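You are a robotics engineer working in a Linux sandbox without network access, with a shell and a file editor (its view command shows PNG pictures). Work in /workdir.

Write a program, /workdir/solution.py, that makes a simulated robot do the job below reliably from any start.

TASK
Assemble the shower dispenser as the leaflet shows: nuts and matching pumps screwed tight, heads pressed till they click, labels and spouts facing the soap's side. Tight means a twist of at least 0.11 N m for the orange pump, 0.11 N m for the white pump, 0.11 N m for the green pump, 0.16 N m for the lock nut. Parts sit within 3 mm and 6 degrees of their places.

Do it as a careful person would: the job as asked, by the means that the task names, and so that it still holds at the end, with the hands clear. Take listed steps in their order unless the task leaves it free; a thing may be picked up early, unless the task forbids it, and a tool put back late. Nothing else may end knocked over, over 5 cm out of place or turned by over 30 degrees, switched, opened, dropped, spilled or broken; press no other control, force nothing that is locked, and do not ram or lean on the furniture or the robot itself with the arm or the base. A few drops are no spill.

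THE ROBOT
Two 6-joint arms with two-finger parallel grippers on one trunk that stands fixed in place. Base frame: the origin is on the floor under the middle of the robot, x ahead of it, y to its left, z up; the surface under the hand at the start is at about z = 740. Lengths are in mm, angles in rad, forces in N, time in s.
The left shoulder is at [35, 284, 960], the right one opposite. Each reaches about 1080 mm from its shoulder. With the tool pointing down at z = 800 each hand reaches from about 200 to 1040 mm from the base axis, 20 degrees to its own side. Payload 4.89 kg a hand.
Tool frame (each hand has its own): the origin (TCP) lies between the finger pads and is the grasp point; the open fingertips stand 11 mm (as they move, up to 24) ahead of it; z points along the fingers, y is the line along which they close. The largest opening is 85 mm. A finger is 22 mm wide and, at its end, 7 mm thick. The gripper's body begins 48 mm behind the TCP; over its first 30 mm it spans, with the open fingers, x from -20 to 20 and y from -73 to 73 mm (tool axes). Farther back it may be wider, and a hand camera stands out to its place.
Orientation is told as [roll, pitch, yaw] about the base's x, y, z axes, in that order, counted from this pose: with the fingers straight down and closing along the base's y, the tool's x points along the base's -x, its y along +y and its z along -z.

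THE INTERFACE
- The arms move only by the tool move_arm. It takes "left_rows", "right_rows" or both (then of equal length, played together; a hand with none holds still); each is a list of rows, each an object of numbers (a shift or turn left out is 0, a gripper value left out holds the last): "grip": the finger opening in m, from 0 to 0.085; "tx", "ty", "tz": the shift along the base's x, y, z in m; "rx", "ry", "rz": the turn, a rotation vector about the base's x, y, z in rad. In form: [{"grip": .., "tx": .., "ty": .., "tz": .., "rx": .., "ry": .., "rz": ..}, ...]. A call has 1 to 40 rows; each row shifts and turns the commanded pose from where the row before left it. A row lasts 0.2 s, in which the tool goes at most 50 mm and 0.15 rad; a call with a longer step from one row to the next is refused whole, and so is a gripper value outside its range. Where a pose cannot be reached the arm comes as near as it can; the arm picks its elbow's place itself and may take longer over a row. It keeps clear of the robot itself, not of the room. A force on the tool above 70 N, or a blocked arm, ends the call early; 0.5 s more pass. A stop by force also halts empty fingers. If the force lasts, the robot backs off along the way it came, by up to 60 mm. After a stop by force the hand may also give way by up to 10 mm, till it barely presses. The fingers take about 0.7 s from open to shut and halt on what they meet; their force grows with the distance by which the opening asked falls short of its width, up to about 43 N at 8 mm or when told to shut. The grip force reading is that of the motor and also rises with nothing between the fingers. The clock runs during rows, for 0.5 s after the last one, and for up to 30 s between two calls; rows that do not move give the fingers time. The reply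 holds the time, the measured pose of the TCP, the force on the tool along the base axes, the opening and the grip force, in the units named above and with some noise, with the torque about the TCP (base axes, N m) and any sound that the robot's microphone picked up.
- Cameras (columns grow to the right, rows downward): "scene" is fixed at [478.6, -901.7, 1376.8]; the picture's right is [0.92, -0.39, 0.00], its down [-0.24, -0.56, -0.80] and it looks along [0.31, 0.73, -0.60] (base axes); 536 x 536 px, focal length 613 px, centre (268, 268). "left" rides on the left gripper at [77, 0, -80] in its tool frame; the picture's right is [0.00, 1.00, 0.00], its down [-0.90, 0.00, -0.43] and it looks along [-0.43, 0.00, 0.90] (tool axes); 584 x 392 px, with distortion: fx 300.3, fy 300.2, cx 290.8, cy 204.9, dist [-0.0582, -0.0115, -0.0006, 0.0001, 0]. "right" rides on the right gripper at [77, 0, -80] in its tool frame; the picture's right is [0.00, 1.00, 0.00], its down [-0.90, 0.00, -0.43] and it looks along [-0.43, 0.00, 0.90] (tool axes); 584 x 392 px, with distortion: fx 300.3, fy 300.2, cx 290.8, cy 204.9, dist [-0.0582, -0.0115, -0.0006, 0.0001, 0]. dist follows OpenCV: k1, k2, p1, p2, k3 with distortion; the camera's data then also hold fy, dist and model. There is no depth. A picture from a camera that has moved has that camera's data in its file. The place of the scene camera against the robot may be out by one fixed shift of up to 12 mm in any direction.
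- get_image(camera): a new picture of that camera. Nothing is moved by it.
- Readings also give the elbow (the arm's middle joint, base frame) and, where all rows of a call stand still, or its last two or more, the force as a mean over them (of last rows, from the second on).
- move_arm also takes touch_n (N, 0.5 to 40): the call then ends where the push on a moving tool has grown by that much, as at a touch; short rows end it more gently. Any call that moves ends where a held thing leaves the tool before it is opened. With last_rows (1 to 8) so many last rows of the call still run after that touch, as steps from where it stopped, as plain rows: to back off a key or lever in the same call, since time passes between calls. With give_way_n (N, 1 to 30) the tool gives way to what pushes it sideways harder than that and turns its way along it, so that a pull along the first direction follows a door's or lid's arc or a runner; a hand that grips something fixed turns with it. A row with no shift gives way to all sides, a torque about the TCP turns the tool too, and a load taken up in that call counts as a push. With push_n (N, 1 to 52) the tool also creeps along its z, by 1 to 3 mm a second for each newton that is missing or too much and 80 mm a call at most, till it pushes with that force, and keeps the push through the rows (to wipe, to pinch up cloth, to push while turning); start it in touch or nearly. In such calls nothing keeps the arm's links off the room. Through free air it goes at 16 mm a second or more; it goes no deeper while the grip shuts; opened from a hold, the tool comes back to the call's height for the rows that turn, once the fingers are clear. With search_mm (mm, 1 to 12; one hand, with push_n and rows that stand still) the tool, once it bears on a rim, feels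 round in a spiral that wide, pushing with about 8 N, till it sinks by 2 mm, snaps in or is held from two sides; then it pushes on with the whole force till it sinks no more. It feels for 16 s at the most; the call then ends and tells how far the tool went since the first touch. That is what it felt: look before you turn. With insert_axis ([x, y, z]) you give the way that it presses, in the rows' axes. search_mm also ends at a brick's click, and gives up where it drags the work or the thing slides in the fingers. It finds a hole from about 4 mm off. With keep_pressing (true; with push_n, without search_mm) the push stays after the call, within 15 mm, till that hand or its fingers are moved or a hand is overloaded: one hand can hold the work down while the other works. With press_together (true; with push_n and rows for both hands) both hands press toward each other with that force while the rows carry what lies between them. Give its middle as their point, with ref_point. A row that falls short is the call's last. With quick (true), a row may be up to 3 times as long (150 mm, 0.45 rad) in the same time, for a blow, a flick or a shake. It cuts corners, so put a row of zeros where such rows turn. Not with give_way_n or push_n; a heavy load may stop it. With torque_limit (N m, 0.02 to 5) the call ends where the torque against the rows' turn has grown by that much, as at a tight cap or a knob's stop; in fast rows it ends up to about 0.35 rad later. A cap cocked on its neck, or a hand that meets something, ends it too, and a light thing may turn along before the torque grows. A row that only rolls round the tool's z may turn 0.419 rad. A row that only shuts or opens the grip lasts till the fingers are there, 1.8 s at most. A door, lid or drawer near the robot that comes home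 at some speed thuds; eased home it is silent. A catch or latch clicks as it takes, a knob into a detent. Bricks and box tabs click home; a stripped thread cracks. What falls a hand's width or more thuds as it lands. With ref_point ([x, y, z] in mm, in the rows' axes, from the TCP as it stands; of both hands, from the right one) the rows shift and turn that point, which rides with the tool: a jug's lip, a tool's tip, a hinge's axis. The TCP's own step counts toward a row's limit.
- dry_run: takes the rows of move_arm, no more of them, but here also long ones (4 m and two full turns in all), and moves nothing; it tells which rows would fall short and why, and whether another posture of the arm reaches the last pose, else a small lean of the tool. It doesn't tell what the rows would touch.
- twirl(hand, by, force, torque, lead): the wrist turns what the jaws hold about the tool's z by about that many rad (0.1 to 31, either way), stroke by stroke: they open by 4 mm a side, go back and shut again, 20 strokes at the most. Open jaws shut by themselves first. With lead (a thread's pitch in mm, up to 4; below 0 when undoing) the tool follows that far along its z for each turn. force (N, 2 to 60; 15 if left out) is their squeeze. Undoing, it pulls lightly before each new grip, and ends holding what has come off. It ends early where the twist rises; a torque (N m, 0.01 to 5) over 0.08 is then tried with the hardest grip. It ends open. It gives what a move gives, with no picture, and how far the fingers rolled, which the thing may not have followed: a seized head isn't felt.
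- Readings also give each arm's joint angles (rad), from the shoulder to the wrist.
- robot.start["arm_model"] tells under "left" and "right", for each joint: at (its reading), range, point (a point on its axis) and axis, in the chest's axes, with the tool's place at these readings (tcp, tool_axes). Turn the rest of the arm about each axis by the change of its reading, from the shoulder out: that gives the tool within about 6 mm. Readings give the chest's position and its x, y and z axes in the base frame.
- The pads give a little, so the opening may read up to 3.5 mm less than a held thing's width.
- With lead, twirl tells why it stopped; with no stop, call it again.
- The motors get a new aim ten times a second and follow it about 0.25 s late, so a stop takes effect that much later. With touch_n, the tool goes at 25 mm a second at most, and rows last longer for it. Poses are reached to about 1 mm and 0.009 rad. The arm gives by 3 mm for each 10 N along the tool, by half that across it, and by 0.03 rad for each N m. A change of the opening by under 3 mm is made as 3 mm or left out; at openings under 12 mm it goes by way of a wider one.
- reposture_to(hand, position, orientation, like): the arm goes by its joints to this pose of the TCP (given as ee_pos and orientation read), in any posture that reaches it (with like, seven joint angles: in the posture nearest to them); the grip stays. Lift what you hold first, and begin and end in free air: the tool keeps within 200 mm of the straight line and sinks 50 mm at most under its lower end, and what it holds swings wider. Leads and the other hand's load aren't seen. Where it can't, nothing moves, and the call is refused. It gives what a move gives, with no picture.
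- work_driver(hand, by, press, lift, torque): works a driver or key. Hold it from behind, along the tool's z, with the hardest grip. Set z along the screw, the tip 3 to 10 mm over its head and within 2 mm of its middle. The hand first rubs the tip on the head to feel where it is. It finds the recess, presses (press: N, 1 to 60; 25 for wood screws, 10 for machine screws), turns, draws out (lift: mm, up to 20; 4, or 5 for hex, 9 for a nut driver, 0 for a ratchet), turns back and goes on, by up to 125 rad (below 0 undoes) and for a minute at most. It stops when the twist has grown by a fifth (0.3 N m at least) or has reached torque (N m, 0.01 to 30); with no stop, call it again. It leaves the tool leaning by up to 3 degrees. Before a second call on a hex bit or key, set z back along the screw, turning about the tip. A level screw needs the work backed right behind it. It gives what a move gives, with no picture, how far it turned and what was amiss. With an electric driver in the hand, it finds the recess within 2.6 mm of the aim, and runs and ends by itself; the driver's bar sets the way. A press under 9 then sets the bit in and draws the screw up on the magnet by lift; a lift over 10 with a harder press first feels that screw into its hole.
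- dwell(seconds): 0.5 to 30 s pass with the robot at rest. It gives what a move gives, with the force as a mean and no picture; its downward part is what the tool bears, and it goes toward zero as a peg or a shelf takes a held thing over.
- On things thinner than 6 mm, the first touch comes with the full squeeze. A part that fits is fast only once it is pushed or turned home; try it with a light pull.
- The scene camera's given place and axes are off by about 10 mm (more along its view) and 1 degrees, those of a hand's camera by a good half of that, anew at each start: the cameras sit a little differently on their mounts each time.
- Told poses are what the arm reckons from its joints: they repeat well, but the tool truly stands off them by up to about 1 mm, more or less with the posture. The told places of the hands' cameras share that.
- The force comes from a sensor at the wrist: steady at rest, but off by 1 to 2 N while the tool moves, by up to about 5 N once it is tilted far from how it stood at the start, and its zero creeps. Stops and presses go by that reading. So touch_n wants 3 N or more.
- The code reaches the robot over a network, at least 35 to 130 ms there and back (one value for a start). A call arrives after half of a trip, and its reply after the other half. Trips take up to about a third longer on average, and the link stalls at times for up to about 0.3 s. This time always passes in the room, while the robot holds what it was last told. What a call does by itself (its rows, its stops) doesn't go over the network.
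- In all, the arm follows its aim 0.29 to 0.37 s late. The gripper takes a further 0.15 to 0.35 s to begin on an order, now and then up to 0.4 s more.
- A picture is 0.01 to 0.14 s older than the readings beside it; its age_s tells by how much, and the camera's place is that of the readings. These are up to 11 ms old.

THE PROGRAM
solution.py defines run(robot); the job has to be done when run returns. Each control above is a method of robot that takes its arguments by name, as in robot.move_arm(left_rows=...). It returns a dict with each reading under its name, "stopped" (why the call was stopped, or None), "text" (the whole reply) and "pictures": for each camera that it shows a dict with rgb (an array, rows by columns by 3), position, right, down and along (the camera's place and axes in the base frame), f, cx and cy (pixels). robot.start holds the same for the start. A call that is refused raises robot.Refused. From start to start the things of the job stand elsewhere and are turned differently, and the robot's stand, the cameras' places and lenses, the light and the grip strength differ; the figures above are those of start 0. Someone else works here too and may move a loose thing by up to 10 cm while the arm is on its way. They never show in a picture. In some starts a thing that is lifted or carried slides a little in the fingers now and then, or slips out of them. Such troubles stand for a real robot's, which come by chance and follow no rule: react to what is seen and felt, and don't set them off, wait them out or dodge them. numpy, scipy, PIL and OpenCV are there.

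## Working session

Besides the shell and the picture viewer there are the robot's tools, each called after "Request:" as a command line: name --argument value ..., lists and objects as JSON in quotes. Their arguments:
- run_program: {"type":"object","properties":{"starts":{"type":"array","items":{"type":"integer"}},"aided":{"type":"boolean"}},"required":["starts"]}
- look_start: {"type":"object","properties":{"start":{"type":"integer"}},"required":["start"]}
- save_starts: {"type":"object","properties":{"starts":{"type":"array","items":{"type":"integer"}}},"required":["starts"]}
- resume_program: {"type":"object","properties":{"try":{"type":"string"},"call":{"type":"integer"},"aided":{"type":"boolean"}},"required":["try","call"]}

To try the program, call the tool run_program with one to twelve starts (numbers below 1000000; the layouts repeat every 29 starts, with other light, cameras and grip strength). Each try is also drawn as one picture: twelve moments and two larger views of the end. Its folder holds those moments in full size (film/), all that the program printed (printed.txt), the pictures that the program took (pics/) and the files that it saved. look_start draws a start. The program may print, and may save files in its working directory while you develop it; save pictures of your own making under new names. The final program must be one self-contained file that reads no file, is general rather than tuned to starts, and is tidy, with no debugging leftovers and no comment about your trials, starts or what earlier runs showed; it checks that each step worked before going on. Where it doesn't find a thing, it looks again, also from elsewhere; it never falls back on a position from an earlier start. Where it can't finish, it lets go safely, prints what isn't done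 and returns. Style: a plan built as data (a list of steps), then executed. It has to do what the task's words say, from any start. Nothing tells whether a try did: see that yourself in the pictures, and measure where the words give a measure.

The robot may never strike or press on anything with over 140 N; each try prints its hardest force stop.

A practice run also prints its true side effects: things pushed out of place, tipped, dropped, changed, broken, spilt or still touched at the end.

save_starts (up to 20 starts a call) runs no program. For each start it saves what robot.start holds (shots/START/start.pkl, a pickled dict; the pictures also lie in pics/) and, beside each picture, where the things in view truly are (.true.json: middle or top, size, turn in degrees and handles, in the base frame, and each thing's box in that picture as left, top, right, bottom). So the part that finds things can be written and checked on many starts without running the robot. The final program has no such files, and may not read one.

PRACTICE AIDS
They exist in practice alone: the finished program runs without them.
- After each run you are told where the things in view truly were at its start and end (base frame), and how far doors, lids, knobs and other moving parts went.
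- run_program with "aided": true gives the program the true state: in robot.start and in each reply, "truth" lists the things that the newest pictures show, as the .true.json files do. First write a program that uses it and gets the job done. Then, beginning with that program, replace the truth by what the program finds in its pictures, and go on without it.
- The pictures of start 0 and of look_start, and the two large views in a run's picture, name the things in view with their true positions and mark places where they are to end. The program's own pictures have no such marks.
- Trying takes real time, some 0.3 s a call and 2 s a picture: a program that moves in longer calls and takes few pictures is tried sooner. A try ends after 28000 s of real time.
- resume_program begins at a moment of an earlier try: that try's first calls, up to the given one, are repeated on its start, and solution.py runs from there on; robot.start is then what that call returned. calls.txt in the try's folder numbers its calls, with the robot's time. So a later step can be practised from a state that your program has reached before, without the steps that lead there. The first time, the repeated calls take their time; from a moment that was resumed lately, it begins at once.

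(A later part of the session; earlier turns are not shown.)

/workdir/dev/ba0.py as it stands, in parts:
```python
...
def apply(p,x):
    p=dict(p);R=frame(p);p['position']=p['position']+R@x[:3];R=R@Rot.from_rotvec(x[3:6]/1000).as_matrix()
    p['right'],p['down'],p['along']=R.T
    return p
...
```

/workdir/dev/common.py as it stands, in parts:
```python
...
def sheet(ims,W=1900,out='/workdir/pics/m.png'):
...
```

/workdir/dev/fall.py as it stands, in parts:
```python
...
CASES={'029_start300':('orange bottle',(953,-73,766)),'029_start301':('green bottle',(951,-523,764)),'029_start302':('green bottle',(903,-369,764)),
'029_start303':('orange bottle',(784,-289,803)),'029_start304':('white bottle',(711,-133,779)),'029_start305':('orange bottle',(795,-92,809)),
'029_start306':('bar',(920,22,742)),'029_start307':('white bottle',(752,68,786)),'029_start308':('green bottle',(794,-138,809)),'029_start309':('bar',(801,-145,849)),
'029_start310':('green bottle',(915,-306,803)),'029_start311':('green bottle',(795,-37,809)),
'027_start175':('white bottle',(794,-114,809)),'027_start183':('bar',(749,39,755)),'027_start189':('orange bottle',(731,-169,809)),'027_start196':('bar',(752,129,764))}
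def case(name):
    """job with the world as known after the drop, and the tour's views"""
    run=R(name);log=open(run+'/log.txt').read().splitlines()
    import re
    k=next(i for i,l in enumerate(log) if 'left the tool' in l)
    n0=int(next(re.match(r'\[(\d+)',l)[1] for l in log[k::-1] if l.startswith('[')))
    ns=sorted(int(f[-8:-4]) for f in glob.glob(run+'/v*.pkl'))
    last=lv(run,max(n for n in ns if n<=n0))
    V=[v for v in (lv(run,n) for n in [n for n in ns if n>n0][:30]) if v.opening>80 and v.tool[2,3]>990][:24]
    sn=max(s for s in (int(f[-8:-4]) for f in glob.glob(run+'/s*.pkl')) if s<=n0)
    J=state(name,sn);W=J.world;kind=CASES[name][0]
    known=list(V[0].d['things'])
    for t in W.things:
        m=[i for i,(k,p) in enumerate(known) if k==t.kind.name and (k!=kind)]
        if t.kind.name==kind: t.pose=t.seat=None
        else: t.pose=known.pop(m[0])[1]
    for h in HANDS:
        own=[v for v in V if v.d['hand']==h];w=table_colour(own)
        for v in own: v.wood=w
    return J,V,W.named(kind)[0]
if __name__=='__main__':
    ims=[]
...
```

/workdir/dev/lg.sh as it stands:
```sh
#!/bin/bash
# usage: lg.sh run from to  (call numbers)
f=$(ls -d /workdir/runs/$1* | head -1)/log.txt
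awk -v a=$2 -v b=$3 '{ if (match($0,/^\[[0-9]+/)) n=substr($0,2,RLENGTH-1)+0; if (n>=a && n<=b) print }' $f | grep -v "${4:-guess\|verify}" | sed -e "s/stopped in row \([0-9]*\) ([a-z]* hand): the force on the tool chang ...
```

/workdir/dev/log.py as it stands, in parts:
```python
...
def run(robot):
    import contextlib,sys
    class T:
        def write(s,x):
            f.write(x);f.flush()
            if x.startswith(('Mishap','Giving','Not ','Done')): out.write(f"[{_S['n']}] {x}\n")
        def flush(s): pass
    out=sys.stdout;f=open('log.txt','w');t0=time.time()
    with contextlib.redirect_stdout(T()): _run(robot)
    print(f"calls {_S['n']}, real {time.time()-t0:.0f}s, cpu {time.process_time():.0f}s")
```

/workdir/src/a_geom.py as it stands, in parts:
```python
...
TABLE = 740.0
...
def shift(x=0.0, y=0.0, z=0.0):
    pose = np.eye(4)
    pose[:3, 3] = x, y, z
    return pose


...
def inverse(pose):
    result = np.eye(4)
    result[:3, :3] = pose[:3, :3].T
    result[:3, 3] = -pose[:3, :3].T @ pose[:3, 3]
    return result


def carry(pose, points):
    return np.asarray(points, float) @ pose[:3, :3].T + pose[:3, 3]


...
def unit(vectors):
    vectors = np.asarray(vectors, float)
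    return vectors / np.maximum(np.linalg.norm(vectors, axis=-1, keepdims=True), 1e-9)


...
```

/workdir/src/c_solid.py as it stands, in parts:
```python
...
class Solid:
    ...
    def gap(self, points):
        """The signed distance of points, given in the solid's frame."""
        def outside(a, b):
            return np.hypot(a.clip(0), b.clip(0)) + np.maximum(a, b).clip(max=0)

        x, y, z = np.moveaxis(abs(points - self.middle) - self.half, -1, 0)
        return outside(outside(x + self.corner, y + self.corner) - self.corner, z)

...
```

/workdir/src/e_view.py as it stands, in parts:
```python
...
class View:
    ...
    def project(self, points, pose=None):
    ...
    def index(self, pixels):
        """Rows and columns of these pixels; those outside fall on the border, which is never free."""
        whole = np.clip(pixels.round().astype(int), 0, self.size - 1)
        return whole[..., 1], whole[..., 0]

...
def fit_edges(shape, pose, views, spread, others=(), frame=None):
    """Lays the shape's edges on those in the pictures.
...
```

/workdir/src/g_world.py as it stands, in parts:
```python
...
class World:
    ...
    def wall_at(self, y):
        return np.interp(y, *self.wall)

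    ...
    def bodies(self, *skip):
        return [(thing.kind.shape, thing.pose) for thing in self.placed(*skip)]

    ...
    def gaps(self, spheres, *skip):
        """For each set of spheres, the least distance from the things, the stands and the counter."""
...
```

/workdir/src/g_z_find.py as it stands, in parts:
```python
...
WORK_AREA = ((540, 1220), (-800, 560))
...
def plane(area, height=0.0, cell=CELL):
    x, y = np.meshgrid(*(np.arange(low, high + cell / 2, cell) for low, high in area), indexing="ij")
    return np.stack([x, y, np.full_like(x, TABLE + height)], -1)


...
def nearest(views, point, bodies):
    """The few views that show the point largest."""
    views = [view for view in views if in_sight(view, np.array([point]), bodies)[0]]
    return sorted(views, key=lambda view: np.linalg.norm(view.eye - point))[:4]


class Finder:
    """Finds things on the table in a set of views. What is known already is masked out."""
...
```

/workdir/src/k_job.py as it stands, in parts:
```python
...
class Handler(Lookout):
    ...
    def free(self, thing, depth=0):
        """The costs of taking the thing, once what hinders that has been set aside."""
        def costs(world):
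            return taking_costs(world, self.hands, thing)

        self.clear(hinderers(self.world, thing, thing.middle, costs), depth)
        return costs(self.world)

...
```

```bash
cd /workdir; export OMP_NUM_THREADS=1 OPENBLAS_NUM_THREADS=1
ls runs/029_start309/v01[3-9]*; dev/lg.sh 029_start309 120 145
sed -i 's/known=list(V\[0\].d\[.things.\])/known=list(V[0].d["things"])/; s/if v.opening>80 and v.tool\[2,3\]>990/if v.opening>80/' dev/fall.py
```

```text
runs/029_start309/v0130.pkl
runs/029_start309/v0132.pkl
runs/029_start309/v0136.pkl
runs/029_start309/v0143.pkl
runs/029_start309/v0145.pkl
runs/029_start309/v0147.pkl
runs/029_start309/v0149.pkl
runs/029_start309/v0151.pkl
runs/029_start309/v0153.pkl
runs/029_start309/v0155.pkl
runs/029_start309/v0157.pkl
runs/029_start309/v0159.pkl
runs/029_start309/v0161.pkl
runs/029_start309/v0163.pkl
runs/029_start309/v0165.pkl
runs/029_start309/v0168.pkl
runs/029_start309/v0170.pkl
runs/029_start309/v0172.pkl
runs/029_start309/v0174.pkl
runs/029_start309/v0176.pkl
runs/029_start309/v0178.pkl
runs/029_start309/v0180.pkl
runs/029_start309/v0182.pkl
runs/029_start309/v0184.pkl
runs/029_start309/v0186.pkl
runs/029_start309/v0188.pkl
runs/029_start309/v0190.pkl
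[121 284s] seen bar [-0.46 0.03 -0.18] [0. 0. 0.] 0.94 apart 0.27 
[121 284s] measure rack 2 [0.16 0.75 0. ] [0. 0. 0.] 0.85
[123 290s] feel touch160.35 0.3 2.3 ] [ 0.1 -0.5 0.4]
[123 290s] lowered [ 0.28 0.25 -0.7 ]
[128 298s] measure rack 2 [-0.25 -0.36 0. ] [ 0. 0. -0.] 0.85
[128 298s] inspect bar 2 [ 0.18 -0.12 0.69] [ 0. 0.01 -0. ] 0.9
[128 298s] ===== draw draw the white bottle at x = 0 mm of the rack
[128 298s] pull 0
[128 298s] ===== screw screw the nut at x = -126 mm of the rack
[128 298s] take nut right tilts 0.0 0.0 width 23.5 to [803. -19. 851.]
[132 309s] measure nut 2 [ 0.61 -0.84 0. ] [0. 0. 0.02] 1.0
[134 313s] feel None [-0.15 0.16 0.04] [-0.1 -0.2 0. ]
[135 314s] gripped nut 23.5 [-0.3 -0.4 -0.1] [ 0.2 0.1 -0.04]
[138 318s] DROP nut [ 857.4 -490.2 800.2] 4 57
Done: dropped nut [ 857. -490. 800.]
Mishap: the held thing left the tool
```

```bash
cd /workdir; export OMP_NUM_THREADS=1 OPENBLAS_NUM_THREADS=1
sed -i "s/'029_start309':('bar',(801,-145,849)),//" dev/fall.py
cat > dev/x16.py <<'E'
exec(open('/workdir/dev/fall.py').read().replace("__name__=='__main__'","False"))
HUES={"orange","green","teal","pink"}
def volume(self,kind):
    colours={c for solid in kind.shape.solids for c in (solid.colour or '').split()}
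    heights=np.arange(0,160,CELL3)
    x,y,z=np.meshgrid(*(np.arange(lo,hi,CELL3) for lo,hi in self.area),TABLE+heights,indexing='ij')
    points=np.stack([x,y,z],-1).astype(np.float32)
    total,count=np.zeros(x.shape,np.float32),np.zeros(x.shape,np.float32)
    W=self.world
    for view,maps,unexplained in zip(self.views,self.maps,self.unexplained):
        top=plane(WORK_AREA,cell=4);top=top[(top[...,0]<W.wall_at(top[...,1]))&(top[...,1]>W.side)]
        table=np.zeros(view.free.shape,np.uint8);table[view.index(view.project(top))]=1
        plain=unexplained&(cv2.morphologyEx(table,cv2.MORPH_CLOSE,np.ones((9,9),np.uint8))>0)
        match=np.max([maps[c]*(view.free if c in HUES else plain) for c in colours],0)/np.float32(255)
        weight=np.maximum(plain,match)+np.float32(0.15)*view.free*bool(colours&HUES)
        at=view.index(view.project(points,view.pose.astype(np.float32)))
        w=weight[at]*(300/np.linalg.norm(points-view.eye.astype(np.float32),axis=-1))**2
        total+=w*match[at];count+=w
    return points,((total+0.1)/(count+0.25))**POW
CELL3=3.0;POW=float(os.environ.get('POW',2))
def tumbles(self,kind,number):
    points,votes=volume(self,kind);self.vol=votes
    rng=np.random.default_rng(0);shape=kind.shape
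    solid=self.world.gaps(np.pad(points.reshape(-1,1,3),((0,0),(0,0),(0,1)))).reshape(votes.shape)<-2
    solid&=points[...,0]<self.world.wall_at(points[...,1])
    inner=np.pad(np.where(solid,-0.5,votes),1,constant_values=-0.5);outer=np.pad(votes,1);outer[:,:,0]=outer[:,:,1]
    cloud=rng.uniform(shape.low-10,shape.high+10,(4000,3));gap=np.min([s.gap(cloud) for s in shape.solids],0)
    inside,around=cloud[gap<0][:150]-shape.middle,cloud[(gap>3)&(gap<10)][:150]-shape.middle
    def mean(vol,local,places,turns):
        cells=((local@turns.as_matrix().transpose(0,2,1)+places[:,None]-points[0,0,0])/CELL3).round().astype(int)+1
        return vol[tuple(np.moveaxis(cells.clip(0,np.array(vol.shape)-1),-1,0))].mean(1)
    def score(p,t): return mean(inner,inside,p,t)-0.6*mean(outer,around,p,t)
    odds=votes.ravel()**3*~solid.ravel();N=20000
    places=points.reshape(-1,3)[rng.choice(len(odds),N,p=odds/odds.sum())].astype(float);turns=Rotation.random(N,0)
    best=score(places,turns);k=np.argsort(-best)[:400];places,turns,best=places[k],turns[k],best[k]
    radii=np.linalg.norm(np.cross(inside[:,None],np.eye(3)),axis=-1).max(0)
    for size in np.geomspace(25,1,200):
        d=rng.normal(size=(len(best),6))*size*(rng.random((len(best),6))<0.4)
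        p,t=places+turns.apply(d[:,:3]),turns*Rotation.from_rotvec(d[:,3:]/radii)
        s=score(p,t);b=s>best;places[b],best[b]=p[b],s[b];turns=Rotation.from_quat(np.where(b[:,None],t.as_quat(),turns.as_quat()))
    found=[]
    for i in np.argsort(-best):
        pose=shift(*places[i]);pose[:3,:3]=turns[i].as_matrix();pose=pose@shift(*-shape.middle)
        if all(np.min([s.gap(carry(inverse(o)@pose,shape.points)) for s in shape.solids],0).max()>DIV for _,o in found): found.append((best[i],pose))
        if len(found)==number: break
    return found
DIV=float(os.environ.get('DIV',8))
def fit6(kind,pose,views,reach,others):
    shape=kind.shape;radii=np.linalg.norm(np.cross((shape.points-shape.middle)[:,None],np.eye(3)),axis=-1).max(0)
    return fit_edges(shape,pose,views,np.r_[[reach]*3,reach/radii*(1,1,kind.turns<6)],others,pose@shift(*shape.middle))
if __name__=='__main__':
  ims=[]
  for name in sys.argv[1:] or CASES:
    t0=time.time();J,V,t=case(name);c=np.array(CASES[name][1],float);W=J.world
    F=Finder(V,W,[(x-220,x+220) for x in c[:2]+(40,-30)]);res=[]
    for score,pose in tumbles(F,t.kind,12):
        m=carry(pose,t.kind.shape.middle);vs=nearest(V,m,[])
        p,s=fit6(t.kind,pose,vs,5,W.bodies());p,s=fit6(t.kind,p,vs,2,W.bodies());res.append((s+score/2,score,s,np.linalg.norm(m-c),p))
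    b=max(res,key=lambda r:r[0]);p=b[-1]
    print(name[-3:],t.kind.name,f'{time.time()-t0:.0f}s','err',(carry(p,t.kind.shape.middle)-c).round(),'axis',p[:3,2],' '.join(f'{100*r[1]:.0f}/{100*r[2]:.0f}/{r[3]:.0f}' for r in res),flush=True)
E
cat > dev/both.sh <<'E'
#!/bin/bash
export OMP_NUM_THREADS=1 OPENBLAS_NUM_THREADS=1; cd /workdir
python $1 029_start30{0,1,2,3,4,5,6,7} > /tmp/a.txt 2>&1 &  python $1 029_start308 029_start31{0,1} 027_start1{75,83,89,96} > /tmp/b.txt 2>&1; wait; cat /tmp/a.txt /tmp/b.txt
E
chmod +x dev/both.sh; dev/both.sh dev/x16.py
```

```text
300 orange bottle 8s err [-24.   4.  -1.] axis [-0.98  0.2  -0.04] 56/33/32 56/33/29 56/35/29 56/38/28 56/38/29 56/59/28 56/37/29 56/39/31 56/44/27 56/31/35 56/33/28 56/30/31
301 green bottle 8s err [-25.   6.  -0.] axis [-0.97  0.24 -0.  ] 65/69/27 65/54/25 64/69/30 64/57/32 64/70/28 64/55/29 63/70/31 63/68/31 63/56/27 63/69/29 62/48/32 62/48/34
302 green bottle 8s err [1. 1. 0.] axis [ 0.96  0.29 -0.01] 74/93/12 74/92/8 74/92/8 73/92/3 73/92/14 73/93/14 73/69/29 72/70/28 72/69/28 72/92/10 72/93/3 72/64/17
303 orange bottle 9s err [-0.  0. -0.] axis [ 0. -0.  1.] 70/88/4 70/88/7 69/88/8 69/88/11 68/66/5 68/87/5 68/88/8 68/53/19 68/51/5 68/50/11 67/64/9 67/50/5
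304 white bottle 9s err [ 0. -0.  0.] axis [-0.86  0.5  -0.12] 66/73/13 66/83/10 66/76/15 65/48/13 65/60/12 65/58/13 65/60/14 64/51/12 64/53/12 64/75/14 64/57/15 64/73/12
305 orange bottle 8s err [0. 0. 0.] axis [-0.   -0.01  1.  ] 61/43/16 61/45/12 60/46/17 60/50/19 60/45/15 60/79/7 60/44/20 60/56/13 60/49/17 60/51/11 60/44/17 60/57/11
306 bar 10s err [ 0. -0.  1.] axis [-0.  0. -1.] 50/96/10 47/99/9 46/96/13 45/89/18 44/99/15 44/99/14 44/99/12 43/99/15 43/59/17 42/47/24 42/96/11 42/99/10
307 white bottle 9s err [-3. 29. 16.] axis [ 0.03  0.95 -0.32] 40/37/34 39/34/30 38/42/26 38/37/33 38/35/33 38/36/22 38/33/34 38/45/27 38/39/35 38/54/32 38/42/31 38/42/24
308 green bottle 9s err [10.  0. -4.] axis [ 0.31 -0.   -0.95] 62/57/12 61/55/13 61/57/13 61/46/28 61/41/24 61/43/22 61/42/24 61/47/22 61/47/19 60/48/23 60/62/8 60/49/24
310 green bottle 8s err [-0. -0.  0.] axis [-0.  0.  1.] 69/91/7 68/90/8 68/92/10 68/91/14 67/92/7 67/92/11 67/92/17 66/51/17 66/91/5 66/92/14 66/39/5 66/39/5
311 green bottle 9s err [ 9. -6. -7.] axis [ 0.29 -0.14 -0.95] 61/46/20 61/43/25 61/46/24 61/60/10 61/49/26 61/49/11 60/47/18 60/46/26 60/56/10 60/60/15 60/45/20 60/47/17
175 white bottle 10s err [-14. -20.  19.] axis [-0.2  -0.79 -0.58] 41/43/29 40/39/30 40/45/26 40/43/29 40/39/28 39/46/26 39/43/33 39/47/28 39/44/30 39/43/28 39/47/29 39/41/28
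183 bar 10s err [ 2.  2. 14.] axis [ 0.22 -0.15 -0.96] 40/40/21 40/44/27 37/60/23 37/48/37 37/36/28 36/60/20 36/31/69 36/43/37 36/45/25 36/46/18 36/44/25 36/39/20
189 orange bottle 10s err [ 0. -0.  0.] axis [0.   0.01 1.  ] 63/49/14 62/52/13 62/83/13 62/59/8 62/47/17 62/50/17 61/55/14 61/49/11 61/42/13 61/48/12 61/82/11 61/48/13
196 bar 10s err [ 1. 11.  5.] axis [ 0.32 -0.05 -0.95] 36/73/23 36/56/30 36/41/17 36/37/20 35/42/18 35/57/24 35/39/21 35/51/23 35/39/28 35/58/28 35/60/30 34/50/24
```

```bash
cd /workdir; export OMP_NUM_THREADS=1 OPENBLAS_NUM_THREADS=1
cat > dev/x16.py <<'E'
exec(open('/workdir/dev/fall.py').read().replace("__name__=='__main__'","False"))
HUES={"orange","green","teal","pink"}
CELL3=3.0
def skin(shape,count,rng):
    hulls=[ConvexHull(s.points) for s in shape.solids]
    corners=np.vstack([h.points[h.simplices] for h in hulls]);normals=np.vstack([h.equations[:,:3] for h in hulls])
    areas=np.linalg.norm(np.cross(corners[:,1]-corners[:,0],corners[:,2]-corners[:,0]),axis=1)
    chosen=np.searchsorted(np.cumsum(areas),(np.arange(count)+0.5)/count*areas.sum())
    return np.einsum('nk,nkj->nj',rng.dirichlet(np.ones(3),count),corners[chosen]),normals[chosen]
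def tumbles(self,kind,number):
    colours={c for solid in kind.shape.solids for c in (solid.colour or '').split()};W=self.world
    points=np.stack([plane(self.area,h,CELL3) for h in np.arange(-9,160,CELL3)],2).astype(np.float32)
    top=plane(WORK_AREA,cell=4);top=top[(top[...,0]<W.wall_at(top[...,1]))&(top[...,1]>W.side)]
    ev=[]
    for view,maps,unexplained in zip(self.views,self.maps,self.unexplained):
        table=np.zeros(view.free.shape,np.uint8);table[view.index(view.project(top))]=1
        plain=unexplained&(cv2.morphologyEx(table,cv2.MORPH_CLOSE,np.ones((9,9),np.uint8))>0)
        match=np.max([maps[c]*(view.free if c in HUES else plain) for c in colours],0)/np.float32(255)
        f=np.where(plain,2*match-1,match-0.3*view.free*bool(colours&HUES))
        f=cv2.GaussianBlur(f.astype(np.float32),(0,0),1.5)
        ev.append((100*f).astype(np.int8)[view.index(view.project(points,view.pose.astype(np.float32)))])
    ev=np.stack(ev,-1);eyes=np.array([v.eye for v in self.views])
    rng=np.random.default_rng(0);shape=kind.shape
    solid=(W.gaps(np.pad(points.reshape(-1,1,3),((0,0),(0,0),(0,1)))).reshape(points.shape[:3])<-3)&(points[...,0]<W.wall_at(points[...,1]))|(points[...,2]<TABLE-2)
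    ev[solid]=-100
    local,normals=skin(shape,200,rng);local=local-shape.middle
    def score(places,turns):
        R=turns.as_matrix().transpose(0,2,1)
        cells=((local@R+places[:,None]-points[0,0,0])/CELL3).round().astype(int).clip(0,np.array(solid.shape)-1)
        facing=abs((normals@R).astype(np.float32)@unit(eyes-places[:,None]).transpose(0,2,1).astype(np.float32))
        return (ev[tuple(np.moveaxis(cells,-1,0))]*facing).mean((1,2))/50
    odds=ev.mean(-1,dtype=np.float32).clip(0).ravel().astype(float)**3;N=4000
    places=points.reshape(-1,3)[rng.choice(len(odds),N,p=odds/odds.sum())].astype(float);turns=Rotation.random(N,0)
    best=score(places,turns);k=np.argsort(-best)[:200];places,turns,best=places[k],turns[k],best[k]
    radii=np.linalg.norm(np.cross(local[:,None],np.eye(3)),axis=-1).max(0)
    for size in np.geomspace(30,1,250):
        d=rng.normal(size=(len(best),6))*size*(rng.random((len(best),6))<0.4)
        p,t=places+turns.apply(d[:,:3]),turns*Rotation.from_rotvec(d[:,3:]/radii)
        s=score(p,t);b=s>best;places[b],best[b]=p[b],s[b];turns=Rotation.from_quat(np.where(b[:,None],t.as_quat(),turns.as_quat()))
    found=[]
    for i in np.argsort(-best):
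        pose=shift(*places[i]);pose[:3,:3]=turns[i].as_matrix();pose=pose@shift(*-shape.middle)
        if all(np.min([s.gap(carry(inverse(o)@pose,shape.points)) for s in shape.solids],0).max()>DIV for _,o in found): found.append((best[i],pose))
        if len(found)==number: break
    return found
DIV=float(os.environ.get('DIV',8))
def fit6(kind,pose,views,reach,others):
    shape=kind.shape;radii=np.linalg.norm(np.cross((shape.points-shape.middle)[:,None],np.eye(3)),axis=-1).max(0)
    return fit_edges(shape,pose,views,np.r_[[reach]*3,reach/radii*(1,1,kind.turns<6)],others,pose@shift(*shape.middle))
if __name__=='__main__':
  ims=[]
  for name in sys.argv[1:] or CASES:
    t0=time.time();J,V,t=case(name);c=np.array(CASES[name][1],float);W=J.world
    F=Finder(V,W,[(x-220,x+220) for x in c[:2]+(40,-30)]);res=[]
    for score,pose in tumbles(F,t.kind,12):
        m=carry(pose,t.kind.shape.middle);vs=nearest(V,m,[])
        p,s=fit6(t.kind,pose,vs,5,W.bodies());p,s=fit6(t.kind,p,vs,2,W.bodies());res.append((s+score/2,score,s,np.linalg.norm(m-c),p))
    b=max(res,key=lambda r:r[0]);p=b[-1]
    print(name[-3:],t.kind.name,f'{time.time()-t0:.0f}s','err',(carry(p,t.kind.shape.middle)-c).round(),'axis',p[:3,2],' '.join(f'{100*r[1]:.0f}/{100*r[2]:.0f}/{r[3]:.0f}' for r in res),flush=True)
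E
dev/both.sh dev/x16.py
```

```text
300 orange bottle 8s err [ 1. -0.  1.] axis [ 0.98 -0.2   0.  ] 60/88/2 59/89/4 59/88/3 58/88/1 57/61/22 56/63/23 56/61/22 56/63/17 55/61/15 55/61/22 54/56/9 53/63/25
301 green bottle 7s err [-0. -0.  0.] axis [ 0.97 -0.24 -0.  ] 11/69/24 11/69/26 11/51/28 11/64/27 11/94/4 11/56/27 10/51/27 10/65/7 10/46/15 10/62/13 9/70/16 9/53/30
302 green bottle 7s err [1. 1. 0.] axis [ 0.96  0.29 -0.  ] 49/93/2 47/92/4 47/93/5 45/93/8 44/70/24 44/93/11 43/68/24 43/70/22 43/57/24 43/70/24 42/54/24 42/63/16
303 orange bottle 8s err [-0.  0. -0.] axis [ 0. -0.  1.] 44/88/1 35/54/2 35/53/3 35/46/4 34/92/19 34/77/15 34/48/4 34/54/4 34/47/2 34/53/4 34/48/6 34/52/4
304 white bottle 8s err [ 1. -0.  1.] axis [-0.86  0.5  -0.14] 24/62/7 24/83/4 24/83/5 24/86/4 24/55/8 23/64/5 23/75/4 23/77/5 23/51/9 23/86/4 23/87/7 23/48/11
305 orange bottle 8s err [0. 0. 0.] axis [-0.   -0.01  1.  ] 31/79/3 31/80/2 30/80/5 30/79/5 30/80/4 29/80/4 29/80/6 29/56/6 28/79/4 28/58/9 28/57/4 28/56/9
306 bar 9s err [ 0. -0.  1.] axis [-0.  0. -1.] 37/89/18 37/99/5 36/93/7 34/94/9 34/99/12 34/99/9 32/61/18 30/99/14 29/97/16 29/93/8 29/96/11 28/93/16
307 white bottle 8s err [1. 0. 1.] axis [ 0.05 -1.   -0.01] 2/51/15 2/56/32 2/53/27 2/55/7 2/59/30 2/52/33 2/30/47 2/46/20 2/64/27 2/83/8 2/64/31 2/35/15
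308 green bottle 8s err [ 1. -0.  0.] axis [-0.02  0.01  1.  ] 25/82/5 25/81/10 24/83/4 24/83/2 24/84/5 23/84/4 23/51/8 22/52/10 22/65/8 22/44/4 22/72/7 22/54/9
310 green bottle 8s err [-0. -0.  0.] axis [-0.  0.  1.] 37/92/1 34/90/6 34/61/3 33/56/5 31/55/3 31/48/3 30/34/4 30/46/5 30/43/4 30/37/3 30/45/3 30/47/3
311 green bottle 8s err [-0.  0. -0.] axis [ 0.   -0.01  1.  ] 26/84/3 26/84/5 25/83/7 25/83/3 24/83/6 24/85/5 24/70/4 24/79/7 23/55/8 23/59/11 23/59/10 23/46/10
175 white bottle 9s err [288.  93.  48.] axis [-0.62  0.57 -0.54] 0/0/337 0/42/25 0/47/29 0/43/304 0/37/314 0/45/295 0/40/328 0/45/327 0/48/303 0/42/342 0/43/310 0/41/291
183 bar 9s err [-0.  0.  0.] axis [ 0.02 -0.08 -1.  ] 18/79/8 17/78/10 17/80/6 17/79/4 17/79/5 16/79/12 16/79/5 16/78/11 16/79/6 16/79/12 16/79/12 16/68/11
189 orange bottle 7s err [0. 0. 0.] axis [0. 0. 1.] 40/83/5 39/82/6 38/68/7 34/57/8 34/58/8 34/54/9 34/51/8 33/51/9 33/52/9 33/68/9 33/44/11 33/53/11
196 bar 8s err [ 1.  1. -1.] axis [-0.04 -0.    1.  ] 17/89/3 17/89/5 16/89/10 16/90/6 16/89/10 16/89/3 16/89/9 16/78/13 16/90/11 16/89/13 16/90/3 15/89/8
```

```bash
cd /workdir; export OMP_NUM_THREADS=1 OPENBLAS_NUM_THREADS=1
cat > dev/x17.py <<'E'
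exec(open('/workdir/dev/fall.py').read().replace("__name__=='__main__'","False"))
ims=[]
for name in sys.argv[1:]:
    J,V,t=case(name);c=np.array(CASES[name][1],float);W=J.world;F=Finder(V,W)
    for v,m,u in list(zip(V,F.maps,F.unexplained)):
        p=v.project(c)
        if not v.free[v.index(p)]: continue
        a=np.stack([m['white'],m['steel'],u*200],-1).astype(np.uint8)
        ims.append(np.vstack([cv2.getRectSubPix(x,(150,150),tuple(map(float,p)))[::-1,::-1] for x in (v.rgb[:,:,::-1].copy(),a)]))
sheet(ims)
E
python dev/x17.py 027_start175 029_start307
```

```text
(no output)
```

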